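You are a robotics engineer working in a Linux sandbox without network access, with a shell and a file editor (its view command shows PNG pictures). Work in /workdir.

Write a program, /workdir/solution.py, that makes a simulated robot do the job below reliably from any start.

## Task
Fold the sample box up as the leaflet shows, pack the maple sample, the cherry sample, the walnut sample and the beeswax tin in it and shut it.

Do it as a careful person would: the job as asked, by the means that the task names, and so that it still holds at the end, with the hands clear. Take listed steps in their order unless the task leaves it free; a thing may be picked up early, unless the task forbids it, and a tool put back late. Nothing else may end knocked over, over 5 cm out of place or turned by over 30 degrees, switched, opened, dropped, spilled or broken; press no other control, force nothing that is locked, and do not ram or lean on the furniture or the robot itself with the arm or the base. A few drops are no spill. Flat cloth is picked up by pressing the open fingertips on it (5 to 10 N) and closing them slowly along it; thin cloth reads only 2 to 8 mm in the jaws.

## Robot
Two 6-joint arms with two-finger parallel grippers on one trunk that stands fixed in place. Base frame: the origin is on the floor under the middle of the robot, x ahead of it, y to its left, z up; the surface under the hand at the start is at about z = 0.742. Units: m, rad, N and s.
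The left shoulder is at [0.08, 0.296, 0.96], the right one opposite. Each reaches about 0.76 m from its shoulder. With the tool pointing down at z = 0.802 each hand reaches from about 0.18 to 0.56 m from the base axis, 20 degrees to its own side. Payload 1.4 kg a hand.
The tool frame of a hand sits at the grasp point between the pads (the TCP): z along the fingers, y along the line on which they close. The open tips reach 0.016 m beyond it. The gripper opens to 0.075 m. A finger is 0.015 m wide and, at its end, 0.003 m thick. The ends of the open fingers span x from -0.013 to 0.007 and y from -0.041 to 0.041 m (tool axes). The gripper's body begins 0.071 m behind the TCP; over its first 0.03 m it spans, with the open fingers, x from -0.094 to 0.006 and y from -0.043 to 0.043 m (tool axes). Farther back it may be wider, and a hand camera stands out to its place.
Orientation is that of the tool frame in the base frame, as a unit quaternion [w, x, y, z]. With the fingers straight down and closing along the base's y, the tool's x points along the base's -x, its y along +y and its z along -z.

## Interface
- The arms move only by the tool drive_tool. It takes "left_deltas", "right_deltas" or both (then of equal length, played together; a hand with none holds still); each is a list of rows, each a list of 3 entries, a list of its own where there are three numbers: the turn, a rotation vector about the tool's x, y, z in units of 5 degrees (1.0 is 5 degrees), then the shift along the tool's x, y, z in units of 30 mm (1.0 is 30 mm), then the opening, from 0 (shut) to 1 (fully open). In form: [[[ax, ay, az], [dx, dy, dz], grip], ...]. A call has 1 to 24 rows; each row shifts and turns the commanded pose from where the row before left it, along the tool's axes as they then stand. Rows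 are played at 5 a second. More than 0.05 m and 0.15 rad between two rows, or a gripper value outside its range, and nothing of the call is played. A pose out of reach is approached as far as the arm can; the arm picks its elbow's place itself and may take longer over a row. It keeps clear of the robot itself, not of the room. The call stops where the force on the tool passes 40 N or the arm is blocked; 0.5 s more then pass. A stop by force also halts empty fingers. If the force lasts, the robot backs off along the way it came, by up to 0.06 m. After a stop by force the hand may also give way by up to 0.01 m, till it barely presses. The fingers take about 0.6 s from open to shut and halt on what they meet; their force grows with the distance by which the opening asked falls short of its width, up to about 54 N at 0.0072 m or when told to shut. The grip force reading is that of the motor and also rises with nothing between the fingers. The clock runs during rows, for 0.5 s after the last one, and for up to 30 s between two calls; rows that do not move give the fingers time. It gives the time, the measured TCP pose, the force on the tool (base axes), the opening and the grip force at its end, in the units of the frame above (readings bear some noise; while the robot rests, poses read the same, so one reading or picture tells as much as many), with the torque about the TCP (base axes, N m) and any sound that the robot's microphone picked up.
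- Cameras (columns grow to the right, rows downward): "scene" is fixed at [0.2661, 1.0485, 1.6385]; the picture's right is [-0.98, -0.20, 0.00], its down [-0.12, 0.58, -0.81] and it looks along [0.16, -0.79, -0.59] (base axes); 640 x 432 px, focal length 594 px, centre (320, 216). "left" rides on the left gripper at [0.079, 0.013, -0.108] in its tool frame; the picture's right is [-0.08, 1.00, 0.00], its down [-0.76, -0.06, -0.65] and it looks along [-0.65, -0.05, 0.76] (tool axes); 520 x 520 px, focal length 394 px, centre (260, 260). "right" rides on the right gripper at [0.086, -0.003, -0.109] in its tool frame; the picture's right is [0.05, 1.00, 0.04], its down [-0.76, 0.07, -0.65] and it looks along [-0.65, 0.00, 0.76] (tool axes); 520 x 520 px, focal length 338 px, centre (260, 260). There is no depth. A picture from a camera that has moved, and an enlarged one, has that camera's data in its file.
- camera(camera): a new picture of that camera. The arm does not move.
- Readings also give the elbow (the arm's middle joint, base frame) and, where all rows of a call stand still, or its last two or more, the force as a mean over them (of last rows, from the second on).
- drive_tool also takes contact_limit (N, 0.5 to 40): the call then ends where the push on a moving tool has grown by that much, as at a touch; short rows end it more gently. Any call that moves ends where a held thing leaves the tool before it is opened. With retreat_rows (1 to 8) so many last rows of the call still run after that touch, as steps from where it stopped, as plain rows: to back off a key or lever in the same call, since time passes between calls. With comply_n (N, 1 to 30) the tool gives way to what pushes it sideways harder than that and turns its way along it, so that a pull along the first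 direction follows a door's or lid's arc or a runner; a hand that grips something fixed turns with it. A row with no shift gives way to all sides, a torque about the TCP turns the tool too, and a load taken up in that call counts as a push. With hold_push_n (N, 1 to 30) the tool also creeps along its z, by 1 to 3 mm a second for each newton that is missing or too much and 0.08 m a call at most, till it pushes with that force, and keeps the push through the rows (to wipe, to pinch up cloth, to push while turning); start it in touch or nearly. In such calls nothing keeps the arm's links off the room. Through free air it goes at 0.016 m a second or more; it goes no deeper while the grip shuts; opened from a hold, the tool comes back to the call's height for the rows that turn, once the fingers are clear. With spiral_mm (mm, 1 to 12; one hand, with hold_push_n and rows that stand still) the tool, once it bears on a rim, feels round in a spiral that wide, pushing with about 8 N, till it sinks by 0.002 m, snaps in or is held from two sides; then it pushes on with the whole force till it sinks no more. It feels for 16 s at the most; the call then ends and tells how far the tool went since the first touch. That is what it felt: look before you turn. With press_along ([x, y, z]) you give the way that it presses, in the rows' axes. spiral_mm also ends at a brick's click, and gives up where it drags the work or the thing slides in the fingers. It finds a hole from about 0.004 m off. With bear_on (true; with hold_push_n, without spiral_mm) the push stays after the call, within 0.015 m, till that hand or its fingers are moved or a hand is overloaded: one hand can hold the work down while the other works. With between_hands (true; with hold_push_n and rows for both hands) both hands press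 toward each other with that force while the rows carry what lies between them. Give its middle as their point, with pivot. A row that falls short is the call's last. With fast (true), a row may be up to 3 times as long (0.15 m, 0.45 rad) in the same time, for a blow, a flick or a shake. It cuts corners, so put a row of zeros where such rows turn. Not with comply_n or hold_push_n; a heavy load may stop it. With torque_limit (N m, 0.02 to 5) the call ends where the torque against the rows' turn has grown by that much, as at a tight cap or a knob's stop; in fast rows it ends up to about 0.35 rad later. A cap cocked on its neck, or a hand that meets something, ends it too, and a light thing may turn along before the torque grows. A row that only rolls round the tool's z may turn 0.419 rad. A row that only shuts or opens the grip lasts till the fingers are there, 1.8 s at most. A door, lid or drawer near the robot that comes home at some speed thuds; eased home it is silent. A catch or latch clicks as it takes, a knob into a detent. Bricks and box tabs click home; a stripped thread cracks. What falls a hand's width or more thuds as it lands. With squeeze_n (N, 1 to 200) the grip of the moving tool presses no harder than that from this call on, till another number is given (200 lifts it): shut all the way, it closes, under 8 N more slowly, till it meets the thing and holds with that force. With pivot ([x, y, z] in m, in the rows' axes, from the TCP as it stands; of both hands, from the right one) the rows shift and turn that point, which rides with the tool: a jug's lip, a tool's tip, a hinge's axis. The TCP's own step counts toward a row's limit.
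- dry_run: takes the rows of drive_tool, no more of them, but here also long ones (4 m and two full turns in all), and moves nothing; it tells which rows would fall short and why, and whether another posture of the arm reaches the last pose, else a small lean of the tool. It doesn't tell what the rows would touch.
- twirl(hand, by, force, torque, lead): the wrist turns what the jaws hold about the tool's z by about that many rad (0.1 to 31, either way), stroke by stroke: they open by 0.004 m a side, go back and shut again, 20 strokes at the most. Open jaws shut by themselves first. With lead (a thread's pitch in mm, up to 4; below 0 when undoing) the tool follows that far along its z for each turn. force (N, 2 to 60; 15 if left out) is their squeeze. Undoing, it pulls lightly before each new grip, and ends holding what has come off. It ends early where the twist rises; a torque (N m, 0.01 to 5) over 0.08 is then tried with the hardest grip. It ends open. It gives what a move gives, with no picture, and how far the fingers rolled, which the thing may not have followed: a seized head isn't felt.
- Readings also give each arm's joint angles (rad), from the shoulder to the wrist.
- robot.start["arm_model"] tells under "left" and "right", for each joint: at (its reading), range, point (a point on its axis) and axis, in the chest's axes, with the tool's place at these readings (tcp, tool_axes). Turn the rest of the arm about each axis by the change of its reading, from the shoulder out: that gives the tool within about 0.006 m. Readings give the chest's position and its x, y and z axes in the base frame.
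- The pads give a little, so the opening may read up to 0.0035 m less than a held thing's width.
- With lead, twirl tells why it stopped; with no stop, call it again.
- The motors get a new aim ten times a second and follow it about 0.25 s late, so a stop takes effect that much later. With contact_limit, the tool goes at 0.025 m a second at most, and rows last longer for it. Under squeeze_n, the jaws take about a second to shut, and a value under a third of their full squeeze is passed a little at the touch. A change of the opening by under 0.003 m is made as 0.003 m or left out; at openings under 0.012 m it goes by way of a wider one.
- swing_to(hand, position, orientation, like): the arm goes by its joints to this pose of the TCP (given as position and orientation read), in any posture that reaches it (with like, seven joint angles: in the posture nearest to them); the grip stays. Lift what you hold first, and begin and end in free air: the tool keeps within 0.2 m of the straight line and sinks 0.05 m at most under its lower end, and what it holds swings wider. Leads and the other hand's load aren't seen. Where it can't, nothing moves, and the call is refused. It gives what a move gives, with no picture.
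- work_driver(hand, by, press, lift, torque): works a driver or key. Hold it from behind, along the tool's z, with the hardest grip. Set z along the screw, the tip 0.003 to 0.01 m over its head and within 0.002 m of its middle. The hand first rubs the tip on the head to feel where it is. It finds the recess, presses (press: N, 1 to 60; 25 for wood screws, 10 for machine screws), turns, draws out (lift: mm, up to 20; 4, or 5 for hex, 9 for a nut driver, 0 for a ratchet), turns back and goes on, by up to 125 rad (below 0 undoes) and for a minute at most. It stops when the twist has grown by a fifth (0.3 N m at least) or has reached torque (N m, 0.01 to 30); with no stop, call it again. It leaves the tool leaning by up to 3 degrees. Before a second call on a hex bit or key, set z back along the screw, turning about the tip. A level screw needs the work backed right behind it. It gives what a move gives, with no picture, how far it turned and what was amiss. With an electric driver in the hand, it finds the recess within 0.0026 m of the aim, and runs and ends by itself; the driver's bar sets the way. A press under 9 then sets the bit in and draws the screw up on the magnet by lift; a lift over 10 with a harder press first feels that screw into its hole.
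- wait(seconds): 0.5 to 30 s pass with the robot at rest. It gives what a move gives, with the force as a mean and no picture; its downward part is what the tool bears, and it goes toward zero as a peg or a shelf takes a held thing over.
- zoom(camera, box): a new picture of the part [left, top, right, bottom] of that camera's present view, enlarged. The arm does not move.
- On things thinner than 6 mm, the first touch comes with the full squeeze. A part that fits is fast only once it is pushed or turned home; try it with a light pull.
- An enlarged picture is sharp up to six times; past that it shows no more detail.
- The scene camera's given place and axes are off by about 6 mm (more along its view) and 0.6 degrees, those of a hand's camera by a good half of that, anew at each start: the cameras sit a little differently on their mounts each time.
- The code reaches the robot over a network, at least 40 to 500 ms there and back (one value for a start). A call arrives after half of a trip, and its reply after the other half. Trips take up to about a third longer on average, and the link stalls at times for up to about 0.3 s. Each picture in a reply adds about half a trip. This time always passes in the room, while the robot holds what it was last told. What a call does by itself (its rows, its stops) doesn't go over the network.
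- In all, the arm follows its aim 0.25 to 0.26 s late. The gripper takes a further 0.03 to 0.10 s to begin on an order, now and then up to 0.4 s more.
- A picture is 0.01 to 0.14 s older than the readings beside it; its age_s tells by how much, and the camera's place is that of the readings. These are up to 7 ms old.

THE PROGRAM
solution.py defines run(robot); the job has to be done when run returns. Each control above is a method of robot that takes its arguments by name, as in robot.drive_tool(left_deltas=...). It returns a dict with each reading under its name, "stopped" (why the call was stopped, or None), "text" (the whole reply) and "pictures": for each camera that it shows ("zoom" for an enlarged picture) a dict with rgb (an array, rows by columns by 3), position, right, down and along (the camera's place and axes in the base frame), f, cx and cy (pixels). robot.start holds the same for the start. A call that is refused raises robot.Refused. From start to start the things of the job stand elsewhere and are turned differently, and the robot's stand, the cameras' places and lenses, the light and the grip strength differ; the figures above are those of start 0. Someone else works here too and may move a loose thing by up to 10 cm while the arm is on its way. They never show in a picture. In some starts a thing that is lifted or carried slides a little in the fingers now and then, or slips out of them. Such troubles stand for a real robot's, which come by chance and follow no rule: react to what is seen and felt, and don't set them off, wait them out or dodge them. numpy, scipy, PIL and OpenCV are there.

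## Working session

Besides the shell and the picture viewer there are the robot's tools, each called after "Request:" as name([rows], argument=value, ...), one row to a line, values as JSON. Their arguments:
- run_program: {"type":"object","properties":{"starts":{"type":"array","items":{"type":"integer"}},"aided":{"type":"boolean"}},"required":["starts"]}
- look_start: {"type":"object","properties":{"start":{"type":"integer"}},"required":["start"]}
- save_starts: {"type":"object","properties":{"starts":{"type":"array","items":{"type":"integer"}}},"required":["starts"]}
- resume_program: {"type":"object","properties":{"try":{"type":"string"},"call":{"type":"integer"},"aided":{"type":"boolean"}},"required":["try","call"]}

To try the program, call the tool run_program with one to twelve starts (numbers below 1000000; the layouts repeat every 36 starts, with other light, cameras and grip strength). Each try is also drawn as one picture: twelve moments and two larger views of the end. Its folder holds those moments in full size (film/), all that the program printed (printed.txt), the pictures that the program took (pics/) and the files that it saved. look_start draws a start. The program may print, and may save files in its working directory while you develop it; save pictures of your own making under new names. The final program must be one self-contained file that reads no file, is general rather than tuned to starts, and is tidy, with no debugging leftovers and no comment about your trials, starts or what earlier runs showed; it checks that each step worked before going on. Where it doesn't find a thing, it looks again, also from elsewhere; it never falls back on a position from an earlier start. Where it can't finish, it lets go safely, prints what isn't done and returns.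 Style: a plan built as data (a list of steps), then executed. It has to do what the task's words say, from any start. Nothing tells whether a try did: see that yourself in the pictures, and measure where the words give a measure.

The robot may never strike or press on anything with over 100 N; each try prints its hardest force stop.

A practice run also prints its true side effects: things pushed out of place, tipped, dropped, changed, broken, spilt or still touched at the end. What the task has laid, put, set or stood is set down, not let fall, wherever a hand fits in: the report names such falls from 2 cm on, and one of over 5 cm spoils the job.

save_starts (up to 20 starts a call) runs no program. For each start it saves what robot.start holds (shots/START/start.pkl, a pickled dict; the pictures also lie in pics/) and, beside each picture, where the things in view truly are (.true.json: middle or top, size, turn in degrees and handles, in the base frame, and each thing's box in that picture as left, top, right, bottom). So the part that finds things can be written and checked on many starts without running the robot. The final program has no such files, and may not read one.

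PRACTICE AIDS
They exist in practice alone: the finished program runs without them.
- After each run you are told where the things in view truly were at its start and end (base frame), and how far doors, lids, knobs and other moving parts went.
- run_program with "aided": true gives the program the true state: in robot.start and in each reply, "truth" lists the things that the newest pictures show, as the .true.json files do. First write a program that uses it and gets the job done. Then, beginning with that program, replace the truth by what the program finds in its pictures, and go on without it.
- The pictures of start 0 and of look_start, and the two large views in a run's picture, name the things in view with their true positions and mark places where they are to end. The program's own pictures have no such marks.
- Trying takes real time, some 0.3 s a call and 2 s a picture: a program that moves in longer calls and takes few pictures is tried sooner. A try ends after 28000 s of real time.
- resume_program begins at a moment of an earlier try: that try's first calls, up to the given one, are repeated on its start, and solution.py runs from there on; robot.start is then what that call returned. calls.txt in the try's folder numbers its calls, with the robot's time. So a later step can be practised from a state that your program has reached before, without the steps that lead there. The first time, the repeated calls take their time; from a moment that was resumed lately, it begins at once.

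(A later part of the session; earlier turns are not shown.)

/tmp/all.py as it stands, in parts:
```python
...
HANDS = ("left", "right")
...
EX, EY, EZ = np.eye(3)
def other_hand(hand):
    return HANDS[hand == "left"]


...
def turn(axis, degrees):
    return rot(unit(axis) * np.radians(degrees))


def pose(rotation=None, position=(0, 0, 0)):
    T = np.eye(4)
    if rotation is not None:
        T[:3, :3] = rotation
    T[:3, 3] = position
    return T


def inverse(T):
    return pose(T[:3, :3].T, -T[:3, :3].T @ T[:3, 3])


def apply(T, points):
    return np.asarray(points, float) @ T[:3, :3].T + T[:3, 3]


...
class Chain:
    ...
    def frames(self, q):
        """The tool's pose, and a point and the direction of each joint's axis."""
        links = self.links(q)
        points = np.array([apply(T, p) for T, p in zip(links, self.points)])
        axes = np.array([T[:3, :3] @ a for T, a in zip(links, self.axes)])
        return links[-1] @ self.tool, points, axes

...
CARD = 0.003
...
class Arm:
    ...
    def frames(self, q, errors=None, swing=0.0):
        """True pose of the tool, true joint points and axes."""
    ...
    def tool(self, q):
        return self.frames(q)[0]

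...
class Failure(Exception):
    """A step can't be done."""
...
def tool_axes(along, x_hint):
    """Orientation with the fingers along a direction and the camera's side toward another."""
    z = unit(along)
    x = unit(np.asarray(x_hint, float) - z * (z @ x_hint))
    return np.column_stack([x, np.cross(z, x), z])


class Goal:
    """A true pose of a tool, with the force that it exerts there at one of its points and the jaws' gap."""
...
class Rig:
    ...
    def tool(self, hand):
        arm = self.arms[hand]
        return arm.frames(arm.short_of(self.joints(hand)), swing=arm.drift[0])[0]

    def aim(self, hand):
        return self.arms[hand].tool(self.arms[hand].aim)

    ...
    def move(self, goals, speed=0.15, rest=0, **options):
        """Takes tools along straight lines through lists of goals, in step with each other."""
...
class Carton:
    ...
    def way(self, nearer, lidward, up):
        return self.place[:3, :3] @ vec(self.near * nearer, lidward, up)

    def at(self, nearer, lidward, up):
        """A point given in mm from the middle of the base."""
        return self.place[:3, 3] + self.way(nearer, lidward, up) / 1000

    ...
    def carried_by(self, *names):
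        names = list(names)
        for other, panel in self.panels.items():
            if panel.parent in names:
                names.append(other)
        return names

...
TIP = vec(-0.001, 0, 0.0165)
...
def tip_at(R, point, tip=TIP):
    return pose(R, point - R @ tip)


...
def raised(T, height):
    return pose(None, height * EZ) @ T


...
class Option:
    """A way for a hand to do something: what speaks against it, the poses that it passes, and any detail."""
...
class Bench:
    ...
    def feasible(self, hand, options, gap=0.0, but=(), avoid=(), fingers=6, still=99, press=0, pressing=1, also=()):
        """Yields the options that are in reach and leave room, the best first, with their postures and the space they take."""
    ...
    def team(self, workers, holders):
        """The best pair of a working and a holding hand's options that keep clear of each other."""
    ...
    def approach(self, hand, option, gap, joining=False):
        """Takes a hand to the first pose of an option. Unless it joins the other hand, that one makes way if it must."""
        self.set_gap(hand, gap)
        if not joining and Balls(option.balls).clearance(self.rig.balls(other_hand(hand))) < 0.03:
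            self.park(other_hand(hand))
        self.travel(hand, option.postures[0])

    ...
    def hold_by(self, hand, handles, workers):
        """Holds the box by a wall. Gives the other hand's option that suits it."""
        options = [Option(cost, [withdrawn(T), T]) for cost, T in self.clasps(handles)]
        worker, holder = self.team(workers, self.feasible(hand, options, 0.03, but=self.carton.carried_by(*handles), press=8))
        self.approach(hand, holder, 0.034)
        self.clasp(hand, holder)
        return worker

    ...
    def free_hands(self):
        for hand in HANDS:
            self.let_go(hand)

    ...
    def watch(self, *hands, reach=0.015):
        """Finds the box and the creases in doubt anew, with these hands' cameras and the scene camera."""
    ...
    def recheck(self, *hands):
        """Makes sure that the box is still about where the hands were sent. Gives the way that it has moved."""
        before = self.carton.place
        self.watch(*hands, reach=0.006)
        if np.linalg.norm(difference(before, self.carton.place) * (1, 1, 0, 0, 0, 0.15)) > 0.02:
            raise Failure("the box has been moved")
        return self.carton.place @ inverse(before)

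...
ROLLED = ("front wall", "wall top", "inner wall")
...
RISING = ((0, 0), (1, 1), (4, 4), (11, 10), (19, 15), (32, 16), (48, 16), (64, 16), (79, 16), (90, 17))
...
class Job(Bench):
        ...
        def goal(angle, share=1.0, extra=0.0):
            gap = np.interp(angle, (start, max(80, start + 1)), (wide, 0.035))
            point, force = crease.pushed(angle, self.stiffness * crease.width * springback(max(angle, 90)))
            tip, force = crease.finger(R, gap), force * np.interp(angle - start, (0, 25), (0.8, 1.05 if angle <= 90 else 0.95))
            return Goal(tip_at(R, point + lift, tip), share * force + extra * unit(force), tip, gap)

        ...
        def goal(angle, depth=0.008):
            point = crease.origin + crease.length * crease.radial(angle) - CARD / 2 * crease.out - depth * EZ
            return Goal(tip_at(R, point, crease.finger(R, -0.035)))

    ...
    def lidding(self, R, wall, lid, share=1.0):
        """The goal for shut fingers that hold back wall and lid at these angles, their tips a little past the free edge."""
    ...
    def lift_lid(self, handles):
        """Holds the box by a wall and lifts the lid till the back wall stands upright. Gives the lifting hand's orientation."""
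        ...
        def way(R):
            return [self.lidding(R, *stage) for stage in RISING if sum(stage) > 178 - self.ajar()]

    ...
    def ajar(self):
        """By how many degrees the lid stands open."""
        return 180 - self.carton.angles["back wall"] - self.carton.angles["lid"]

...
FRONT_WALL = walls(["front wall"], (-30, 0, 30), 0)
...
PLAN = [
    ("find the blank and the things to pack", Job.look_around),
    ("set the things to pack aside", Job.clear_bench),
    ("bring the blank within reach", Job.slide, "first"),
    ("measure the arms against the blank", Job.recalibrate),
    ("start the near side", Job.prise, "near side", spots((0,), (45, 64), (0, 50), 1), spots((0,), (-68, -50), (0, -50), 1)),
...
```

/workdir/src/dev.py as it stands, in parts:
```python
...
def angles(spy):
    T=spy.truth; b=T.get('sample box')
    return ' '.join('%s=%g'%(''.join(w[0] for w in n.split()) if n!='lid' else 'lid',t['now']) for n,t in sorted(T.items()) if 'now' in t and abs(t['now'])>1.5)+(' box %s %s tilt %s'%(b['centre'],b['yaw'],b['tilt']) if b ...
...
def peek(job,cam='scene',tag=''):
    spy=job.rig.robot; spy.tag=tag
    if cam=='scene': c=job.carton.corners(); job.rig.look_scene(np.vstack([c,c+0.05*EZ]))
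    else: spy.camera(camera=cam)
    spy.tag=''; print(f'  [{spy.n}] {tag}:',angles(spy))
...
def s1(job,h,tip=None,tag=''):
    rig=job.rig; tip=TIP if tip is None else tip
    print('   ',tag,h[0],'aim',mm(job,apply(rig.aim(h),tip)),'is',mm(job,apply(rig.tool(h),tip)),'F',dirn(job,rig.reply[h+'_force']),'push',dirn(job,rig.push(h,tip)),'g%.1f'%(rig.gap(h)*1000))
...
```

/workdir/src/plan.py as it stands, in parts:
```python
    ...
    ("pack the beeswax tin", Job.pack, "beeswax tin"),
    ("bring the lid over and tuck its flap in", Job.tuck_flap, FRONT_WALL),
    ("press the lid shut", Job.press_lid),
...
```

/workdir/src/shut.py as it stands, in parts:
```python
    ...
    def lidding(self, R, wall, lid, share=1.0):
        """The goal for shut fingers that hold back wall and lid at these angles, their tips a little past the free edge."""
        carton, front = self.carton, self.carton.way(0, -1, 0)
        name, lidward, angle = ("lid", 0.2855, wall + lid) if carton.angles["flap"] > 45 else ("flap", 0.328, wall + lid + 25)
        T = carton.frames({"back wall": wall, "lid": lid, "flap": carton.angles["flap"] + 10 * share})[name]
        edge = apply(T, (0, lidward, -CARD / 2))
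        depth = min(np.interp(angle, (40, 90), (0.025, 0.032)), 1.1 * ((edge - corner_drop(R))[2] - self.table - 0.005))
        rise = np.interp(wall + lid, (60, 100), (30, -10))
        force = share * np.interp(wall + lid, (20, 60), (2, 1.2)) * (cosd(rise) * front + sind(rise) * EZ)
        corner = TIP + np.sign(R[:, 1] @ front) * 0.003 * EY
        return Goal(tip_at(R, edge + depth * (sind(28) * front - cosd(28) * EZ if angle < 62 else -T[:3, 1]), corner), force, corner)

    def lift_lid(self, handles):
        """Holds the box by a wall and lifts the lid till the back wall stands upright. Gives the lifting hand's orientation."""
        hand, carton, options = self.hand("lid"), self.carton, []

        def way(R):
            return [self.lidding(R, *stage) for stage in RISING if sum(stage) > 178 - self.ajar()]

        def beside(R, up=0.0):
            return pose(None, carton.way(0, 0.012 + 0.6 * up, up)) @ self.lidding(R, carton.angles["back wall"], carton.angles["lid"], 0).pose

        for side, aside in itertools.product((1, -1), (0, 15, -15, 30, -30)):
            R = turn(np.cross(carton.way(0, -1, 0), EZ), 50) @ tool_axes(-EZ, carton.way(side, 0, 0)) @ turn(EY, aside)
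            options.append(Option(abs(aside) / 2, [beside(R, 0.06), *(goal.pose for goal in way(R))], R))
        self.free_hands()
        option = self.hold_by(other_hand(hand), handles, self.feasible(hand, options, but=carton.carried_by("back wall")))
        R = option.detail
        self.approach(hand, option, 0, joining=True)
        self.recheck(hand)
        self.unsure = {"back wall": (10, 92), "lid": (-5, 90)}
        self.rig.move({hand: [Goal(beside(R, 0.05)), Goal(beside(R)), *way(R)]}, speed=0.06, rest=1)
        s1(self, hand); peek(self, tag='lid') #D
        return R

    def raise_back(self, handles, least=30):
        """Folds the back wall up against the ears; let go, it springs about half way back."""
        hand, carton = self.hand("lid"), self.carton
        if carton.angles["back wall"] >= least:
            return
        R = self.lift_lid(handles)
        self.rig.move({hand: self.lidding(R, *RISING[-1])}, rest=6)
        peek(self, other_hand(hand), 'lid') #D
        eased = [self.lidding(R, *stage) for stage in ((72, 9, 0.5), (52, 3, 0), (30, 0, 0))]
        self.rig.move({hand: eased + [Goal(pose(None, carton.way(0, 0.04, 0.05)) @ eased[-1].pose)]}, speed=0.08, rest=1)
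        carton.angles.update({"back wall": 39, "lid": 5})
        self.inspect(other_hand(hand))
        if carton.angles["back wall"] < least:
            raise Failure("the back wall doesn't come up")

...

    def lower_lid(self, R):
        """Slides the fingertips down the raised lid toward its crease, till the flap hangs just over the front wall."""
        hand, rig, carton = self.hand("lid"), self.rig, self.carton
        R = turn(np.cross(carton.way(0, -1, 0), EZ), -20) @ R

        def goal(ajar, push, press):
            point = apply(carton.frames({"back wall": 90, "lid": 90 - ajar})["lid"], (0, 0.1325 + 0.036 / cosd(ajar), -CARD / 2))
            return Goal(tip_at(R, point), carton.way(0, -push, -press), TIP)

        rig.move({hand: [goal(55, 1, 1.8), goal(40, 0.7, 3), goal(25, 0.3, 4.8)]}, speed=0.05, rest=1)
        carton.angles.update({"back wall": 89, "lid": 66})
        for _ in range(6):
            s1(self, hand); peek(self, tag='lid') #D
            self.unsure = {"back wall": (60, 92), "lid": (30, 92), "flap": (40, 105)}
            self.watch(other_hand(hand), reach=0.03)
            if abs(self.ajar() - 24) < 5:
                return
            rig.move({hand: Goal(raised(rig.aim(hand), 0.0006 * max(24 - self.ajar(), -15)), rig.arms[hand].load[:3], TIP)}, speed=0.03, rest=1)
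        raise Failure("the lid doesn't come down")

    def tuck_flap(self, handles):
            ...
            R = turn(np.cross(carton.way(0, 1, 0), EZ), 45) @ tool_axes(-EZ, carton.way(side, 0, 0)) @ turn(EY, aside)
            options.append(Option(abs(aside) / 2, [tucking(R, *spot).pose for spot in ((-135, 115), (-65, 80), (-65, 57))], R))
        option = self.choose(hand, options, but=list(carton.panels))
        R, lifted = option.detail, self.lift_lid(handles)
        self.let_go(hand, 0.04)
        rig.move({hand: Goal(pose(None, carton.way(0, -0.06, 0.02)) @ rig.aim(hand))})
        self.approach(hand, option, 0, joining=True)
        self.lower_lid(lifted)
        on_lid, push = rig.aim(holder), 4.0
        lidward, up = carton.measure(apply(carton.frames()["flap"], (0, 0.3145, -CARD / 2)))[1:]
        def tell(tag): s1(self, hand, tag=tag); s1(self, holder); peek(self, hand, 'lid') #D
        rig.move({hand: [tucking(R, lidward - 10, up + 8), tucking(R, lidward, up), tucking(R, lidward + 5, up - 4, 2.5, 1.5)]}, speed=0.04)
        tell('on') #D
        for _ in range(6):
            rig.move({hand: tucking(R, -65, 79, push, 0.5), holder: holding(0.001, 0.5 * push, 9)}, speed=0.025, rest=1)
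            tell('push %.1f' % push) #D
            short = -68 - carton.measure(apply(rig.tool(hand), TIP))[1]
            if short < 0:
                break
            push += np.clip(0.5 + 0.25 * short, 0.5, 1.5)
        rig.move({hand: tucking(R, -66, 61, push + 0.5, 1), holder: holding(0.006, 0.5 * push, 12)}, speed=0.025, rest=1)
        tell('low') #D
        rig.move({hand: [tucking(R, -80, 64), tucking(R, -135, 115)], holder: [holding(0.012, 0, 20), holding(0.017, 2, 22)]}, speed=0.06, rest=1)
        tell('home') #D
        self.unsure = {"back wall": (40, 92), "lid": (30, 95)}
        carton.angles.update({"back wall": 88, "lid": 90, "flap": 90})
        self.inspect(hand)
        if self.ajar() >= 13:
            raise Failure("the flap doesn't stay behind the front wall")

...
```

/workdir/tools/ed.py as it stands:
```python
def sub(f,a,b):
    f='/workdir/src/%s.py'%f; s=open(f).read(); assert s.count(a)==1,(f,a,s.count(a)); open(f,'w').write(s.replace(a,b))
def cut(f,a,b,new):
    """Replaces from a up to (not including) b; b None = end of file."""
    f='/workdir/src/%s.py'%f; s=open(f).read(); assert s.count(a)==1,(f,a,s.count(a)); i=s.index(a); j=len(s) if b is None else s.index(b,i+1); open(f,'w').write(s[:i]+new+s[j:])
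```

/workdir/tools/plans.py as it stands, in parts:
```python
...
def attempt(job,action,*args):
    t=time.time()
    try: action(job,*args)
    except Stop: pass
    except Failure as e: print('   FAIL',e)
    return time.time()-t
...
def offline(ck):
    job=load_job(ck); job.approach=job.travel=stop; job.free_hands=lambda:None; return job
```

```bash
cd /workdir && sed -n 260,510p src/fold.py
```

```text
        self.let_go(hand)
        carton.angles[name] = rest
        self.watch(hand)
        if carton.angles[name] < least:
            raise Failure(f"the {name} stays flat")

    def sweep(self, hand, R, crease, peak):
        """Pushes a raised panel over to an angle with the pad of one finger, and eases it back."""
        rig, start = self.rig, self.carton.angles[crease.name]
        wide, lift = max(0.035, crease.length * cosd(start) + 0.019), corner_drop(R)

        def goal(angle, share=1.0, extra=0.0):
            gap = np.interp(angle, (start, max(80, start + 1)), (wide, 0.035))
            point, force = crease.pushed(angle, self.stiffness * crease.width * springback(max(angle, 90)))
            tip, force = crease.finger(R, gap), force * np.interp(angle - start, (0, 25), (0.8, 1.05 if angle <= 90 else 0.95))
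            return Goal(tip_at(R, point + lift, tip), share * force + extra * unit(force), tip, gap)

        first = goal(start, 0)
        beside = pose(None, 0.008 * crease.out) @ first.pose
        rig.move({hand: [Goal(withdrawn(beside, 0.035), opening=first.opening), Goal(beside), first]}, speed=0.06)
        angle, extra = start, 0.0
        if start < 60:
            rig.move({hand: [goal(angle) for angle in (start, *np.linspace(start, 60, 7))]}, speed=0.02)
            angle = 60
            s1(self, hand, crease.finger(R, rig.gap(hand)), '60') #D
        for _ in range(18):
            aim = min(angle + 10, peak)
            rig.move({hand: goal(aim, min(1, (aim - start) / springback(aim)), extra)}, speed=0.02)
            before, (angle, radius) = angle, crease.held_at(apply(rig.tool(hand), crease.finger(R, rig.gap(hand))) - lift)
            print('     ~ %.0f is %.0f r %.0f' % (aim, angle, 1000 * radius), 'ff', dirn(self, rig.arms[hand].load[:3]), 'push', dirn(self, rig.push(hand, crease.finger(R, 0.035))), true_angle(self, crease.name)) #D
            if angle > min(peak - 1.5, 165) or radius > crease.length + 0.003:
                break
            crease.radius = crease.length - np.clip(crease.length - radius + 0.002, 0.01, crease.DEPTH)
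            extra = np.clip(extra + np.interp(angle, (100, 140), (0.08, 0.4)) * max(aim + 3 - angle, -3), -2, 0 if before <= 80 < angle else 16)
        if peak > 165:
            angle = peak
            rig.move({hand: goal(peak, 1, 12)}, speed=0.02, rest=3)
        peek(self, hand, 'peak') #D
        rest = angle - springback(angle)
        back = [goal(step, max(0, 0.7 * (step - rest) / (angle - rest))) for step in np.linspace(angle, rest - 12, 8)]
        rig.move({hand: back + [Goal(withdrawn(back[-1].pose, 0.045)), Goal(crease.above(R))]}, speed=0.05, rest=1)
        self.carton.angles[crease.name] = rest

    def nudge(self, hand, R, crease, angle):
        """Pushes a panel that leans in too far back to an angle, with the inner finger."""
        def goal(angle, depth=0.008):
            point = crease.origin + crease.length * crease.radial(angle) - CARD / 2 * crease.out - depth * EZ
            return Goal(tip_at(R, point, crease.finger(R, -0.035)))

        clear = self.carton.angles[crease.name] + 12
        self.rig.move({hand: [goal(clear, -0.02), goal(clear), goal(angle)]}, speed=0.04, rest=1)
        self.settle(hand, goal(angle))
        self.rig.move({hand: [goal(clear), goal(clear, -0.02), Goal(crease.above(R))]}, speed=0.05, rest=1)

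    def fold(self, role, name, spots, holds, peak, least, most=180):
        """Folds a panel over to a peak angle, at one of the spots, so that it stays between two angles."""
        hand, carton, options = self.hand(role), self.carton, []
        if least <= carton.angles[name] <= most:
            return
        for cost, *spot in spots:
            crease = Crease(carton, name, spot)
            options += [Option(cost + more, crease.stages(R, carton.angles[name], peak), (R, spot)) for more, R in crease.straddles()]
        self.free_hands()
        option = self.hold(other_hand(hand), holds, self.feasible(hand, options, 0.06, carton.carried_by(name), press=22, pressing=-1))
        (R, spot), aim = option.detail, (least + most) / 2
        self.travel(hand, option.postures[0])
        self.recheck(hand)
        for _ in range(4):
            self.unsure = {name: (0, 120), **{ear: (-55, 5) for ear in carton.carried_by(name)[1:]}}
            if carton.angles[name] < least:
                self.sweep(hand, R, Crease(carton, name, spot), peak)
                self.watch(hand)
            else:
                self.set_gap(hand, 0.035)
                self.nudge(hand, R, Crease(carton, name, spot), aim)
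                self.watch(hand)
                aim += (least + most) / 2 - carton.angles[name]
            if least <= carton.angles[name] <= most:
                return
        raise Failure(f"the {name} doesn't stay up")

    def on_ear(self, name, angle, facing, lean):
        """The pose of a hand that has an ear between its jaws."""
        ear = self.carton.panels[name]
        up = self.carton.panels[ear.parent].out
        R = turn(ear.axis, max(0, -angle)) @ tool_axes(-up, facing * ear.out) @ turn(EY, lean)
        return (self.carton.frames({name: angle, ear.parent: 92})[name]
                @ tip_at(R, ear.crease + (0.041 + 0.003 * facing) * ear.out + 0.045 * up, vec(-0.007, 0, -0.002)))

    def tuck(self, role, name, holds, peak=160, least=75):
        """Twists an ear inward between the jaws, so far that it stays at about a right angle."""
        hand, rig, carton = self.hand(role), self.rig, self.carton
        side, start, options = carton.panels[name].parent, carton.angles[name], []
        if start >= least:
            return
        for facing, first, last in itertools.product((1, -1), range(-30, 31, 15), range(-30, 31, 15)):
            def grasp(angle, facing=facing, leans=(first, last)):
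                return self.on_ear(name, angle, facing, np.interp(angle, (0, 150), leans))
            poses = [raised(grasp(start), 0.05)] + [grasp(angle) for angle in np.linspace(start, peak + 3, 5)] + [raised(grasp(85), 0.05)]
            options.append(Option((abs(first) + abs(last) + abs(first - last)) / 4, poses, grasp))
        self.free_hands()
        workers = self.feasible(hand, options, 0.026, but=[name, side])
        option = self.hold(other_hand(hand), holds, workers)
        grasp = option.detail
        self.set_gap(hand, 0.04)
        self.travel(hand, option.postures[0])
        self.recheck(hand)
        for _ in range(3):
            self.unsure = {side: (55, 100), name: (-45, 130)}
            first, start, rest = grasp(carton.angles[name]), max(carton.angles[name], 0), peak - 4 - springback(peak)
            rig.move({hand: [Goal(raised(first, 0.04)), Goal(first), Goal(grasp(start), opening=0.02), Goal(grasp(start), opening=0.005, rows=3)]}, speed=0.06)
            rig.move({hand: [Goal(grasp(angle)) for angle in np.linspace(start, peak, 12)]}, speed=0.04, rest=1)
            s1(self, hand); print('      ', np.degrees(difference(rig.aim(hand), rig.tool(hand))[3:]), angles(rig.robot)) #D
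            rig.move({hand: [Goal(grasp(angle), opening=gap) for angle, gap in np.linspace((peak - 5, 0.013), (rest, 0.03), 6)]
                      + [Goal(raised(grasp(rest), 0.05))]}, speed=0.06, rest=1)
            carton.angles[name] = rest
            self.watch(hand)
            if carton.angles[name] >= least:
                return
            peak = min(peak + least + 8 - carton.angles[name], 170)
        raise Failure(f"the {name} doesn't stay in")

    def nip(self, name, handles, peak=165, least=86):
        """Pushes an ear of a locked side round with one finger, and nips it against that side so that it stays square."""
        hand, rig, carton = self.hand("lid"), self.rig, self.carton
        side = Crease(carton, carton.panels[name].parent, (0, 78))
        if carton.angles[name] >= least:
            return

        def goal(R, angle, nipped=None):
            inward = nipped or 0.038 * sind(angle)
            gap = max(0, inward + (0.003 if nipped else 0.014))
            point = side.origin - inward * side.out + carton.way(0, 0.038 * cosd(angle), 0.047)
            return Goal(tip_at(R, point, side.finger(R, -gap) - (0.005, 0, 0.015)), opening=gap)

        def first(R):
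            return goal(R, carton.angles[name] - 35).pose

        options = [Option(cost, [raised(first(R), 0.04), first(R), goal(R, 90).pose, goal(R, 165).pose, raised(goal(R, 60).pose, 0.05)], R)
                   for cost, R in side.straddles() if abs(R[2, 0]) < 0.4]
        self.free_hands()
        option = self.hold_by(other_hand(hand), handles, self.feasible(hand, options, 0.052, but=[name, side.name]))
        R = option.detail
        self.approach(hand, option, goal(R, carton.angles[name] - 35).opening, joining=True)
        self.recheck(hand)
        for _ in range(3):
            self.unsure, side = {name: (-45, 130)}, Crease(carton, side.name, (0, 78))
            way = [goal(R, angle) for angle in np.linspace(carton.angles[name] - 35, 100, 7)]
            closing = [goal(R, *stage) for stage in ((115, 0.036), (135, 0.027), (165, 0.05 * sind(peak)))]
            rig.move({hand: [Goal(raised(first(R), 0.04)), *way, *closing]}, speed=0.05, rest=3)
            s1(self, hand); print('      ', angles(rig.robot)); peek(self, hand, 'nip') #D
            rig.move({hand: [*closing[1::-1], goal(R, 90), goal(R, 60), Goal(raised(goal(R, 60).pose, 0.05))]}, speed=0.05, rest=1)
            carton.angles[name] = peak - springback(peak)
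            self.watch(hand)
            if carton.angles[name] >= least:
                return
            peak = min(peak + 4, 173)
        raise Failure(f"the {name} doesn't stay in")

    def rolling(self, R, angles, gap):
        """The goal for the leading finger that holds the front wall, its top and the inner wall at these angles."""
        carton, depth, total = self.carton, 0.019, sum(angles)
        frames, inward = carton.frames(dict(zip(ROLLED, angles))), carton.way(0, 1, 0)
        T = frames["inner wall"]
        contact = apply(T, (0, -0.1873 + depth * np.interp(total, (100, 120), (0, 1)), -CARD / 2))
        tip = contact - np.interp(total, (100, 120), (1, 0)) * (min(depth, contact[2] - self.table) * EZ + 0.27 * depth * inward) - 0.003 * inward
        force = np.interp(angles[0], (15, 60), (3.8, 2.6)) * inward + np.interp(angles[0], (0, 30, 85), (1, 0, -1.5)) * EZ
        point = TIP + np.sign(R[:, 1] @ inward) * gap / 2 * EY
        return Goal(tip_at(R, tip + corner_drop(R), point), force, point, gap)

    def roll_front(self, holds):
        hand, rig, carton = self.hand("front"), self.rig, self.carton
        crease = Crease(carton, "wall top")
        if carton.locked:
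            return
        options = [Option(cost, [crease.above(R), *(self.rolling(R, angles, 0.045).pose
                                                    for angles in ((0, 15, 0), (45, 40, 5), (90, 60, 10), (90, 90, 80)))], R)
                   for cost, R in crease.straddles()]
        self.free_hands()
        option = self.hold(other_hand(hand), holds, self.feasible(hand, options, 0.066, but=ROLLED))
        R = option.detail
        self.travel(hand, option.postures[0])
        self.recheck(hand)
        self.unsure = dict(zip(ROLLED, ((0, 91), (0, 100), (0, 110))))
        self.roll(hand, R)
        self.check_roll(hand)

    def check_roll(self, hand):
        """Takes the front wall for locked if both tabs were heard to click, or else if it is seen to stay."""
        carton, braced = self.carton, ("near side", "far side", "near front ear", "far front ear")
        carton.angles.update(zip((*ROLLED, *braced), (89.5, 81, 98.5, *[89.5] * 4)))
        if self.rig.clicks < 2:
            self.watch(hand)
            if carton.angles["front wall"] < 85 or sum(carton.angles[name] for name in ROLLED) < 262:
                raise Failure("the front wall doesn't stay rolled")
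        carton.locked, self.unsure = {*ROLLED, *braced}, {}
        self.watch(hand)

    def roll(self, hand, R):
        """Pushes the front wall up by the inner wall's edge, and goes on over the ears and down."""
        rig, carton, inward = self.rig, self.carton, self.carton.way(0, 1, 0)

        def finger(gap):
            return TIP + np.sign(R[:, 1] @ inward) * gap / 2 * EY

        def reached():
            return carton.measure(apply(rig.tool(hand), finger(rig.gap(hand))) - corner_drop(R))[1:]

        def goal(lidward, up, push, press, gap=0.066):
            point = carton.at(0, lidward, up) + corner_drop(R)
            return Goal(tip_at(R, point, finger(gap)), push * inward - press * EZ, finger(gap), gap)

        def tell(tag): print('    ', tag, reached(), 'g%.1f' % (rig.gap(hand) * 1000), dirn(self, rig.push(hand, finger(rig.gap(hand)))), angles(rig.robot)) #D
        start = vec(*(carton.angles[name] for name in ROLLED))
        first = pose(None, carton.way(0, -0.007, 0)) @ self.rolling(R, start, 0.012).pose
        rig.move({hand: [Goal(raised(first, 0.03), opening=0.012), Goal(first)]}, speed=0.06)
        top, inner = max(40, start[1] + 12), start[2] + 11
        stages = [(*start, 0.012), (start[0] + 6, start[1] + 12, inner - 5, 0.012), (max(35, start[0] + 10), top, inner, 0.03), (85, top + 10, inner, 0.06)]
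        rig.move({hand: [self.rolling(R, values[:3], values[3]) for a, b in zip(stages, stages[1:]) for values in np.linspace(a, b, 5)[1:]]}, speed=0.025)
        tell('up') #D
        for press in (8, 8, 12, 15):
            for g in (goal(-51, 64, 1.5, 3.5), goal(-48, 54, 1.5, 5), goal(-48, 42, 1.5, press)):
                rig.move({hand: g}, speed=0.025)
                tell('') #D
            if reached()[1] < 46:
                break
            rig.move({hand: goal(-54, 72, 2, 2)}, speed=0.025)
            tell('ease') #D
        rig.move({hand: [goal(-50, 38, 0, 6, 0.04), goal(-57, 30, 0, 5, 0.027), goal(-57, 10, 0, 4, 0.027)]}, speed=0.025)
        tell('down') #D
        rig.clicks = 0
        shut = goal(-73, 14, 2, 0, 0.01)
        shut.opening = 0
        rig.move({hand: shut}, speed=0.025, rest=5, squeeze_n=40)
        rig.move({hand: shut}, rest=3, squeeze_n=200)
        tell('shut') #D
        T = rig.tool(hand)
        tilted = about(apply(T, TIP), turn(np.cross(EZ, inward), 9)) @ T
        rig.move({hand: [Goal(T, -18 * EZ), Goal(tilted, -18 * EZ, rows=5), Goal(T, rows=5), Goal(T, opening=0.035, rows=3),
                         Goal(raised(T, 0.055))]}, speed=0.06)
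        self.set_gap(hand, 0)
        top = tip_at(R, carton.at(0, -75, 54))
        rig.move({hand: [Goal(top), Goal(top, -27 * EZ, TIP), Goal(top, -27 * EZ, TIP, rows=2), Goal(top), Goal(raised(top, 0.05))]}, speed=0.06)
        tell('locked %d' % rig.clicks) #D
```

```bash
cd /workdir && cat src/pack.py; cat tools/ed.py; cat tools/plans.py
```

```text
    # ------------------------------------------------------------ handling the things to pack

    def workplace(self, station):
        """The pose of the box at a station."""
        (frontward, least, from_rim), near = STATIONS[station], self.carton.near
        ahead = next(x for x in np.arange(least, 1, CELL)
                     if self.tabletop.from_rim[tuple(cells(np.array([(x, -0.1), (x, 0.1)])).T)].min() > from_rim or x > 0.55)
        return pose(turn(EZ, 90 + 90 * near), (ahead, near * frontward, self.carton.place[2, 3]))

    def hand_for(self, name):
        return HANDS[int(self.items[name].place[1, 3] < 0)]

    def update_items(self, views):
        """Moves the known things to where these pictures show them; tells which were seen."""
        def unlike(pair):
            known, seen = self.items[pair[0]], pair[1]
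            return min(known.distance(seen), 0.05) / 0.25 + np.linalg.norm(np.log(known.colour / seen.colour))

        matched = {}
        for name, item in sorted(itertools.product(self.items, self.items_in(views)), key=unlike):
            if (name not in matched and name not in self.packed and item not in matched.values()
                    and item.is_round == self.items[name].is_round and unlike((name, item)) < 0.7):
                print('    seen', name, (item.place[:2, 3] - self.items[name].place[:2, 3]) * 1000, '%.2f' % unlike((name, item)), item.size[0] * 1000 // 1) #D
                matched[name], self.items[name].place = item, item.place
        return list(matched)

    def find_item(self, name):
        """Looks for a thing from above its last place, then all over the table."""
        hand, point = self.hand_for(name), self.items[name].place[:3, 3]
        self.viewpoint(hand, point, self.rig.arms[hand].chain.points[0] - point)
        if name in self.update_items([self.rig.look(hand)]):
            return
        self.park(other_hand(hand))
        for hands, jitter in (([hand], 0), ([other_hand(hand)], 0), (HANDS, 0.25)):
            if name in self.update_items(self.overview(hands, jitter)):
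                return
        raise Failure(f"the {name} isn't found")

    def plan_carry(self, hand, name, places):
        """Picks one of the places (cost, pose) and a grasp, as the tool's pose in the thing's frame, that suits it."""
        item, options = self.items[name], []
        neighbours = [other.block() for other in self.items.values() if other is not item]
        for heading, lean in itertools.product(range(0, 360, 30 if item.is_round else 180), range(-50, 31, 10)):
            R = turn(EZ, heading) @ tool_axes(-EZ, EX) @ turn(EY, lean)
            grasp = tip_at(R, (0.005 + 0.005 * abs(R[2, 0])) * EZ)
            taking = [item.place @ grasp @ STAND_OFF, item.place @ grasp, raised(item.place @ grasp, 0.04)]
            tips = np.column_stack([apply(taking[1], [TIP + side * (item.size[1] / 2 + 0.01) * EY for side in (1, -1)]), [0.003] * 2])
            crowding = max(0, 0.004 - min(block.clearance(tips) for block in neighbours)) * 1e4
            if self.postures(hand, taking):
                for cost, place in places:
                    place = place @ pose(turn(EZ, -heading))
                    options.append(Option(cost + abs(lean) / 2 + crowding, taking + [raised(place @ grasp, 0.07), place @ grasp], (grasp, place)))
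        option = self.choose(hand, options, item.size[1], but=[*self.items, *ROLLED, "near back ear", "far back ear"])
        return option.postures, *option.detail

    def take(self, name, places):
        """Picks a thing up and carries it to above one of the places. Gives the hand, the grasp and that place."""
        item, rig = self.items[name], self.rig
        for _ in range(5):
            hand, expected = self.hand_for(name), item.place
            self.park(other_hand(hand))
            try:
                postures, grasp, place = self.plan_carry(hand, name, places)
            except Failure:
                self.draw_closer(hand, name)
                continue
            self.set_gap(hand, 0.075)
            self.travel(hand, postures[0])
            if name not in self.update_items([rig.look(hand)]):
                self.find_item(name)
            item.place = min((item.place @ pose(turn(EZ, angle)) for angle in range(0, 360, 1 if item.is_round else 180)),
                             key=lambda turned: abs(difference(expected, turned)[5]))
            if np.linalg.norm(difference(expected, item.place) * (1, 1, 0, 0, 0, 0.1)) > 0.025:
                continue
            self.travel(hand, postures[0])
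            T, wide = item.place @ grasp, min(0.075, item.size[1] + 0.022)
            rig.move({hand: [Goal(raised(T, 0.03), opening=wide), Goal(T)]}, speed=0.08)
            self.settle(hand, Goal(T), 0.002)
            rig.move({hand: Goal(rig.aim(hand), opening=0)}, rest=5, squeeze_n=22)
            grasp = pose(None, EY * -apply(inverse(item.place) @ rig.tool(hand), TIP)) @ inverse(item.place) @ rig.tool(hand)
            rig.move({hand: Goal(raised(T, 0.04))}, speed=0.08)
            print('    took', name, 'gap %.1f' % (rig.gap(hand) * 1000), apply(grasp, TIP) * 1000) #D
            if self.grips(hand, name):
                item.size = item.size * (1 if item.is_round else rig.gap(hand) / item.size[1])
                rig.arms[hand].held = item.balls(inverse(grasp))
                self.carried = name
                self.travel(hand, postures[3])
                return hand, grasp, place
        raise Failure(f"the {name} can't be picked up")

    def grips(self, hand, name):
        return abs(self.rig.gap(hand) - self.items[name].size[1]) < 0.008

    def put(self, name, hand, grasp, place, spare):
        """Lowers the held thing onto a place, opens the jaws by so much and rises."""
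        rig, T = self.rig, place @ grasp
        rig.move({hand: Goal(raised(T, 0.06))}, speed=0.08)
        self.settle(hand, Goal(raised(T, 0.06)))
        lowered = raised(rig.aim(hand), -0.0615)
        if not self.grips(hand, name):
            raise Failure(f"the {name} has slipped out of the fingers")
        rig.move({hand: [Goal(raised(lowered, 0.02)), Goal(lowered, rows=3)]}, speed=0.05)
        s1(self, hand, tag='put') #D
        rig.move({hand: [Goal(lowered, opening=rig.gap(hand) + spare), Goal(lowered, rows=5), Goal(raised(lowered, 0.07))]},
                 speed=0.06, squeeze_n=200)
        self.items[name].place, self.carried, rig.arms[hand].held = place, None, np.zeros((0, 4))

    def draw_closer(self, hand, name):
        """Drags a thing that is too far off for a grasp toward the shoulder, with the fingertips on its top."""
        item, rig = self.items[name], self.rig
        home = (rig.arms[hand].chain.points[0] - item.place[:3, 3]) * (1, 1, 0)
        spot = apply(item.place, item.size * (0.25 * (item.place[:3, 0] @ unit(home)), 0, 1))
        options = []
        for aside, length in itertools.product(range(-45, 46, 15), (0.06, 0.1, 0.14)):
            pull = turn(EZ, aside) @ unit(home)
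            track = np.vstack([item.balls(pose(None, pull * length * share) @ item.place) for share in (0.33, 0.67, 1)])
            room = min(thing.clearance(track - (0, 0, 0.008, 0)) for thing in self.low_things([name])[1:] + [self.tabletop])
            options.append((abs(np.linalg.norm(home - pull * length) - 0.45) + 10 * max(0, 0.012 - room), aside, pull * length))
        pull = min(options)[2]
        options = [Option(cost, [tip_at(R, point) for point in (spot + 0.03 * EZ, spot, spot + pull, spot + pull + 0.05 * EZ)])
                   for cost, R in self.leanings(hand, spot, 60)]
        option = self.choose(hand, options, but=[name])
        self.approach(hand, option, 0)
        _, first, last, above = option.poses
        force = 3 * unit(pull) - 7 * EZ
        rig.move({hand: [Goal(first), Goal(first, -7 * EZ, TIP), Goal(first, force, TIP), Goal(last, force, TIP), Goal(last), Goal(above)]}, speed=0.05)
        print('    dragged', name, pull * 1000) #D
        item.place = pose(None, pull) @ item.place
        self.find_item(name)

    def clear_bench(self):
        """Sets the things to pack down within easy reach and out of the way of the folding."""
        places = [*map(self.workplace, STATIONS)]
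        needed = [Block(place, (-0.06, -0.24, -1), (0.06, 0.38, 1)) for place in places[1:]]
        places += [blend(self.carton.place, places[0], share) for share in (0.15, 0.4, 0.7)]
        needed += [Block(place, (-u, front, -1), (u, back, 1)) for place in places
                   for u, front, back in ((0.16, -0.16, 0.28), (0.11, -0.21, 0.345))]

        def reach(name, point):
            return np.linalg.norm((point - self.rig.arms[self.hand_for(name)].chain.points[0])[:2])

        def in_the_way(name, place, margin):
            return min(block.clearance(self.items[name].balls(place)) for block in needed) < margin

        def free_spots(name, heading, margin):
            item, others, spots = self.items[name], self.low_things([name])[1:], []
            for point in GROUND[42::3, ::2].reshape(-1, 3) + self.table * EZ:
                place = pose(turn(EZ, heading), point)
                if (0.22 < reach(name, point) < 0.54 and self.tabletop.room(item.corners(place)) > 0.008 + margin
                        and not in_the_way(name, place, margin)
                        and min(thing.clearance(item.balls(place)) for thing in others) > 0.016 + margin):
                    spots.append((100 * (abs(point[1]) + abs(point[0] - 0.33)), place))
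            return [(cost, place @ pose(turn(EZ, angle))) for cost, place in sorted(spots, key=lambda spot: spot[0])[:100:10]
                    for angle in range(0, 360, 90 if item.is_round else 180)]

        tended = set()
        for _ in range(8):
            names = [name for name, item in self.items.items() if in_the_way(name, item.place, -0.02 * (name in tended))
                     or reach(name, item.place[:3, 3]) > 0.48 and name not in tended]
            if not names:
                return
            name = min(names, key=lambda name: reach(name, self.items[name].place[:3, 3]))
            spots = free_spots(name, 0, 0.012) or sum((free_spots(name, heading, 0) for heading in (0, 45, 90, 135)), [])
            if spots:
                self.put(name, *self.take(name, spots), 0.018)
                print('  staged', name, self.items[name].place[:2, 3] * 1000) #D
            tended.add(name)
        raise Failure("the things to pack stay in the way")

    def berth(self, name):
        """Where a thing goes in the box: the samples in a row from the front, the tin beside them, all clear of the wings."""
        (length, width, _), across = 1000 * self.items[SAMPLES[0]].size, 1000 * self.items[TIN].size[0]
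        end = 88 - (176 - length - across) / 3
        lidwards = dict(zip(SAMPLES, (-54 + width / 2, -45 + 1.5 * width, 72 - width / 2)))
        spot = (across / 2 - end, -15) if name == TIN else (0 if name == SAMPLES[2] else end - length / 2, lidwards[name])
        return pose(self.carton.place[:3, :3], self.carton.at(*spot, 1.5))

    def pack(self, name):
        """Sets a thing down in the open box."""
        carton = self.carton
        if name in self.packed:
            return
        self.free_hands()
        before = carton.place
        hand, grasp, place = self.take(name, [(0, self.berth(name) @ pose(turn(EZ, angle))) for angle in (0, 180)])
        self.recheck(hand)
        self.put(name, hand, grasp, carton.place @ inverse(before) @ place, 0.0036)
        self.packed[name] = inverse(carton.place) @ self.items[name].place
        peek(self, hand, 'packed'); items_truth(self) #D

    def close_ranks(self):
        """Pushes the first two samples together toward the front wall, leaving a slot for the flap."""
        rig, carton, width = self.rig, self.carton, 1000 * self.items[SAMPLES[0]].size[1]
        hand, nearer = min(HANDS, key=lambda hand: abs(rig.tool(hand)[1, 3])), carton.measure(self.berth(SAMPLES[0])[:3, 3])[0]
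        first, last = 2 * width - 34, 2 * width - 62 + 1.2 * (43 - width)
        option = self.choose(hand, [Option(cost, [tip_at(R, carton.at(nearer, *spot)) for spot in ((first, 70), (first, 9), (last, 9))])
                                    for cost, R in Crease(carton, "back wall").straddles()])
        self.approach(hand, option, 0)
        moved = self.recheck(hand)
        above, behind, ahead = (moved @ T for T in option.poses)
        rig.move({hand: [Goal(raised(behind, 0.02)), Goal(behind)]}, speed=0.06)
        pushing = Goal(ahead, carton.way(0, -0.4, 0), TIP)
        rig.move({hand: pushing}, speed=0.03, rest=1)
        self.settle(hand, pushing)
        s1(self, hand, tag='pushed') #D
        reached = carton.measure(apply(rig.tool(hand), TIP))[1]
        rig.move({hand: [Goal(behind), Goal(above)]}, speed=0.06)
        peek(self, hand, 'packed'); items_truth(self) #D
        if reached > last + 4:
            raise Failure("the samples don't close up")
def sub(f,a,b):
    f='/workdir/src/%s.py'%f; s=open(f).read(); assert s.count(a)==1,(f,a,s.count(a)); open(f,'w').write(s.replace(a,b))
def cut(f,a,b,new):
    """Replaces from a up to (not including) b; b None = end of file."""
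    f='/workdir/src/%s.py'%f; s=open(f).read(); assert s.count(a)==1,(f,a,s.count(a)); i=s.index(a); j=len(s) if b is None else s.index(b,i+1); open(f,'w').write(s[:i]+new+s[j:])
exec(open('/workdir/tools/lib.py').read()); exec('def tell'+open('/workdir/src/dev.py').read().split('def tell')[1].split('\ndef ')[0])
class Stop(Exception): pass
def stop(*a,**k): raise Stop
STATES=[{'near side':88,'near front ear':-20,'near back ear':-20},{'far side':90,'far front ear':-37,'far back ear':-37},{'far front ear':82},{'near front ear':82},dict.fromkeys((*ROLLED,'far front ear','near front ear','near side'),90),{'far back ear':82},{'near back ear':82},{'near wing':97},{'far wing':97},{'flap':72}]
def staged(k,front,x=0.4,yaw=0):
    job=load_job('076/s3'); job.items={}
    for a in job.rig.arms.values(): a.errors=ERROR_USUAL.copy(); a.adrift=False
    job.carton.place=job.workplace(front); job.carton.place[0,3]=x; job.carton.place=job.carton.place@pose(turn(EZ,yaw))
    for s in STATES[:k]: job.carton.angles.update(s)
    job.approach=job.travel=stop; return job
def attempt(job,action,*args):
    t=time.time()
    try: action(job,*args)
    except Stop: pass
    except Failure as e: print('   FAIL',e)
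    return time.time()-t
if _name=='__main__' and len(sys.argv)>1:
  for k in eval(sys.argv[1]):
    words,action,*args=PLAN[k+4]
    for front in eval(sys.argv[2]):
        print(words,front); t=attempt(staged(k,*np.atleast_1d(front)),action,*args)
        if t>8: print('   %.0f s'%t)
def offline(ck):
    job=load_job(ck); job.approach=job.travel=stop; job.free_hands=lambda:None; return job
```

```bash
cd /workdir && cp -r src src_ctx13a && cat > /tmp/e.py <<'EOF'
exec(open('/workdir/tools/ed.py').read())
sub('shut','rise = np.interp(wall + lid, (60, 100), (30, -10))','rise = np.interp(wall + lid, (60, 140), (30, -50))')
cut('shut','    def lift_lid(self, handles):','        peek(self, other_hand(hand), \'lid\') #D\n        eased','''    def lifting(self, R, stages):
        """The goals for a hand that comes down behind the lid and takes it through those stages that lie ahead."""
        carton = self.carton
        touching = self.lidding(R, carton.angles["back wall"], carton.angles["lid"], 0).pose
        return ([Goal(pose(None, carton.way(0, 0.012 + 0.6 * up, up)) @ touching) for up in (0.055, 0)]
                + [self.lidding(R, *stage) for stage in stages[:-1] if sum(stage) > 178 - self.ajar()] + [self.lidding(R, *stages[-1])])

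    def slanted(self, lidward, lean):
        """(Cost, orientation) of a hand that leans along the box, its fingers pointing toward the lid (1) or the front (-1)."""
        tilt = turn(np.cross(self.carton.way(0, lidward, 0), EZ), lean)
        for side, aside in itertools.product((1, -1), (0, 15, -15, 30, -30)):
            yield abs(aside) / 2, tilt @ tool_axes(-EZ, self.carton.way(side, 0, 0)) @ turn(EY, aside)

    def lifters(self, stages):
        options = [Option(cost, [goal.pose for goal in self.lifting(R, stages)], R) for cost, R in self.slanted(-1, 50)]
        return self.feasible(self.hand("lid"), options, but=self.carton.carried_by("back wall"))

    def raise_back(self, handles, least=30):
        """Folds the back wall up against the ears; let go, it springs about half way back."""
        hand, carton = self.hand("lid"), self.carton
        if carton.angles["back wall"] >= least:
            return
        self.free_hands()
        option = self.hold_by(other_hand(hand), handles, self.lifters(RISING))
        R = option.detail
        self.approach(hand, option, 0, joining=True)
        self.recheck(hand)
        self.unsure = {"back wall": (10, 92), "lid": (-5, 90)}
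        self.rig.move({hand: self.lifting(R, RISING)}, speed=0.06, rest=7)
        s1(self, hand); peek(self, tag='lid') #D
''')
cut('shut','    def lower_lid(self, R):','        on_lid, push = rig.aim(holder), 4.0','''    def pinning(self, R, ajar, radius, push, press):
        """The goal for fingertips that hold the lid ajar, so far from its crease."""
        carton = self.carton
        point = apply(carton.frames({"back wall": 90, "lid": 90 - ajar})["lid"], (0, 0.1325 + radius, -CARD / 2))
        steeper = turn(np.cross(carton.way(0, 1, 0), EZ), 45 - ajar)
        return Goal(tip_at(steeper @ R, point), carton.way(0, -push, -press), TIP)

    def lower_lid(self, R):
        """Slides the fingertips down the lid toward its crease, till the flap hangs just over the front wall."""
        hand, rig, carton = self.hand("lid"), self.rig, self.carton
        rig.move({hand: self.pinning(R, 25, 0.04, 0.2, 5)}, speed=0.05, rest=1)
        carton.angles.update({"back wall": 89, "lid": 66})
        for _ in range(6):
            s1(self, hand); peek(self, tag='lid') #D
            self.unsure = {"back wall": (60, 92), "lid": (30, 92), "flap": (40, 105)}
            self.watch(other_hand(hand), reach=0.03)
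            if abs(apply(inverse(carton.frames()["lid"]) @ rig.tool(hand), TIP)[2]) > 0.012:
                break
            if abs(self.ajar() - 24) < 5:
                return
            rig.move({hand: Goal(raised(rig.aim(hand), 0.0006 * max(24 - self.ajar(), -15)), rig.arms[hand].load[:3], TIP)}, speed=0.03, rest=1)
        raise Failure("the lid doesn't come down")

    def tuck_flap(self):
        """Brings the lid over with one hand; the other steadies the box, then bends the flap in behind the front wall."""
        hand, holder, rig, carton = self.hand("front"), self.hand("lid"), self.rig, self.carton
        stages = (*RISING, (90, 30), (90, 45))
        if self.ajar() < 13:
            return

        def tucking(R, lidward, up, push=0.0, press=0.0):
            corner = TIP + np.sign(R[:, 1] @ carton.way(0, 1, 0)) * 0.003 * EY
            return Goal(tip_at(R, carton.at(0, lidward, up), corner), carton.way(0, push, -press), corner)

        self.free_hands()
        options = [Option(cost, [tucking(R, *spot).pose for spot in ((-135, 115), (-65, 80), (-74, 57))], R) for cost, R in self.slanted(1, 45)]
        lifter, option = self.team(self.lifters(stages), self.feasible(hand, options, but=ROLLED, still=1))
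        R, S = option.detail, lifter.detail
        self.approach(holder, lifter, 0)
        self.approach(hand, option, 0, joining=True)
        self.recheck(*HANDS)
        rig.move({hand: [tucking(R, -74, 64), tucking(R, -74, 56), tucking(R, -74, 57, 1.5, 10)]}, speed=0.06)
        s1(self, hand, tag='steady'); peek(self, hand, 'lid') #D
        self.unsure = {"back wall": (0, 92), "lid": (-5, 92)}
        rig.move({holder: self.lifting(S, RISING)}, speed=0.06); s1(self, holder); s1(self, hand); peek(self, hand, 'lid'); carton.angles.update({'back wall': 90, 'lid': 20}) #D
        rig.move({holder: self.lifting(S, stages)[2:]}, speed=0.06); s1(self, holder); s1(self, hand); peek(self, hand, 'lid') #D
        rig.move({holder: self.pinning(S, 36, 0.075, 0.6, 2.8)}, speed=0.06)
        s1(self, holder); s1(self, hand); peek(self, hand, 'lid') #D
        rig.move({hand: [tucking(R, -74, 57), tucking(R, -80, 64), tucking(R, -135, 115)]}, speed=0.1)
        self.lower_lid(S)
''')
sub('shut','''        self.unsure = {"back wall": (40, 92), "lid": (30, 95)}
        carton.angles.update({"back wall": 88, "lid": 90, "flap": 90})''','''        self.unsure = {"back wall": (30, 92), "lid": (0, 95)}
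        carton.angles.update({"back wall": 88, "lid": 90, "flap": 90})''')
sub('plan','Job.tuck_flap, FRONT_WALL','Job.tuck_flap')
EOF
python3 /tmp/e.py && ./mk d2 && cat > /tmp/t.py <<'EOF'
_name='x'; exec(open('/workdir/tools/plans.py').read())
for x in (0.395,0.408,0.434,0.455):
    job=offline('110/s30'); job.carton.place[0,3]=x
    print(x, attempt(job,*PLAN[31][1:]))
EOF
python3 /tmp/t.py
```

```text
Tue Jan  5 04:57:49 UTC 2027
   work cost 0 room 1.00 at (-0 281 28) lean 50 z (0 -77) q (-24 38 102 57 42 -31) q3>102  
   hold cost 0 room 1.00 at (-0 -67 78) lean 45 z (-0 71) q (3 38 91 53 44 -2) q3>91 apart 76 total 0 
0.395 0.4573202133178711
   work cost 0 room 1.00 at (-0 281 28) lean 50 z (0 -77) q (-23 40 99 58 42 -30) q3>99  
   hold cost 0 room 1.00 at (-0 -67 78) lean 45 z (-0 71) q (3 41 86 55 44 -3) q3>86 apart 76 total 0 
0.408 0.4912726879119873
   work cost 0 room 1.00 at (-0 281 28) lean 50 z (0 -77) q (-21 44 91 60 41 -28) q3>91  
   hold cost 0 room 1.00 at (-0 -67 78) lean 45 z (-0 71) q (3 46 76 60 44 -3) q3>76 apart 76 total 0 
0.434 0.478426456451416
   work cost 0 room 1.00 at (-0 281 28) lean 50 z (0 -77) q (-20 48 84 62 41 -26) q3>84  
   hold cost 0 room 1.00 at (-0 -67 78) lean 45 z (-0 71) q (3 51 67 64 44 -3) q3>67 apart 76 total 0 
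0.455 0.4580366611480713
```

Request:
resume_program(try="110_start39", call=719, aided=true)

```text
start 39: the program ran to its end; ended at 1826 s after 27 calls; force stops 0; side effects: sample box lid is still touched; sample box flap is still touched; picture: runs/112_start39/film.png
truly, at the start (base frame, m): sample box middle [0.487, -0.193, 0.746], turned 19.0 degrees; maple sample middle [0.481, 0.333, 0.754], turned 123.0 degrees; sample box inside top [0.486, -0.191, 0.748], turned 19.0 degrees; cherry sample middle [0.578, 0.221, 0.754], turned -177.0 degrees; walnut sample middle [0.741, 0.145, 0.754], turned -32.0 degrees; beeswax tin middle [0.567, -0.548, 0.755], turned 15.0 degrees; sample box left side middle [0.371, -0.233, 0.746], turned to 0.0 degrees (shut 90.0, open 0.0); sample box left front ear middle [0.406, -0.335, 0.746], turned to -0.0 degrees (shut 90.0, open 0.0); sample box left back ear middle [0.336, -0.132, 0.746], turned to 0.0 degrees (shut 90.0, open 0.0); sample box front wall middle [0.522, -0.295, 0.746], turned to -0.0 degrees (shut 90.0, open 0.0); sample box back wall middle [0.452, -0.092, 0.746], turned to -0.0 degrees (shut 90.0, open 0.0); sample box wall top middle [0.531, -0.322, 0.746], turned to -0.0 degrees (shut 90.0, open 0.0); sample box left lid wing middle [0.312, -0.029, 0.746], turned to 0.0 degrees (shut 90.0, open 0.0); sample box inner wall middle [0.54, -0.349, 0.746], turned to -0.0 degrees (shut 90.0, open 0.0); sample box lid middle [0.418, 0.005, 0.746], turned to 0.0 degrees (shut 90.0, open 0.0); sample box right side middle [0.602, -0.153, 0.746], turned to 0.0 degrees (shut 90.0, open 0.0)
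truly, at the end (base frame, m): sample box middle [0.408, -0.015, 0.746], turned 5.0 degrees; maple sample middle [0.383, -0.059, 0.757], turned -176.0 degrees; sample box inside top [0.407, -0.013, 0.748], turned 5.0 degrees; cherry sample middle [0.377, -0.019, 0.757], turned -176.0 degrees; walnut sample middle [0.403, 0.037, 0.757], turned 5.0 degrees; beeswax tin middle [0.335, -0.37, 0.755], turned 47.0 degrees; sample box lid flap middle [0.413, -0.08, 0.843], turned to 90.8 degrees (shut 90.0, open 0.0); sample box lid middle [0.406, -0.002, 0.83], turned to 65.8 degrees (shut 90.0, open 0.0); sample box wall top middle [0.415, -0.093, 0.798], turned to 80.8 degrees (shut 90.0, open 0.0); sample box back wall middle [0.4, 0.067, 0.772], turned to 89.2 degrees (shut 90.0, open 0.0); sample box inner wall middle [0.414, -0.089, 0.773], turned to 98.3 degrees (shut 90.0, open 0.0); sample box front wall middle [0.415, -0.096, 0.772], turned to 89.5 degrees (shut 90.0, open 0.0); sample box left back ear middle [0.334, 0.057, 0.771], turned to 90.0 degrees (shut 90.0, open 0.0); sample box right back ear middle [0.468, 0.069, 0.771], turned to 90.5 degrees (shut 90.0, open 0.0); sample box left front ear middle [0.348, -0.099, 0.771], turned to 89.6 degrees (shut 90.0, open 0.0); sample box left lid wing middle [0.317, -0.021, 0.813], turned to 93.3 degrees (shut 90.0, open 0.0)
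truly, parts that move: sample box left side turns from 90 (shut) to 0 (open) degrees: 0 at the start, 0 to 91.4 on the way, 91.4 at the end; sample box left front ear turns from 90 (shut) to 0 (open) degrees: -0 at the start, -0 to 89.6 on the way, 89.6 at the end; sample box left back ear turns from 90 (shut) to 0 (open) degrees: 0 at the start, 0 to 90 on the way, 90 at the end; sample box front wall turns from 90 (shut) to 0 (open) degrees: -0 at the start, -0 to 89.6 on the way, 89.5 at the end; sample box back wall turns from 90 (shut) to 0 (open) degrees: -0 at the start, -0 to 90.5 on the way, 89.2 at the end; sample box wall top turns from 90 (shut) to 0 (open) degrees: -0 at the start, -0 to 80.8 on the way, 80.8 at the end; sample box left lid wing turns from 90 (shut) to 0 (open) degrees: 0 at the start, 0 to 93.3 on the way, 93.3 at the end; sample box inner wall turns from 90 (shut) to 0 (open) degrees: -0 at the start, -0 to 98.3 on the way, 98.3 at the end
                                                  ^^^^^^^
NameError: name 'holding' is not defined
```

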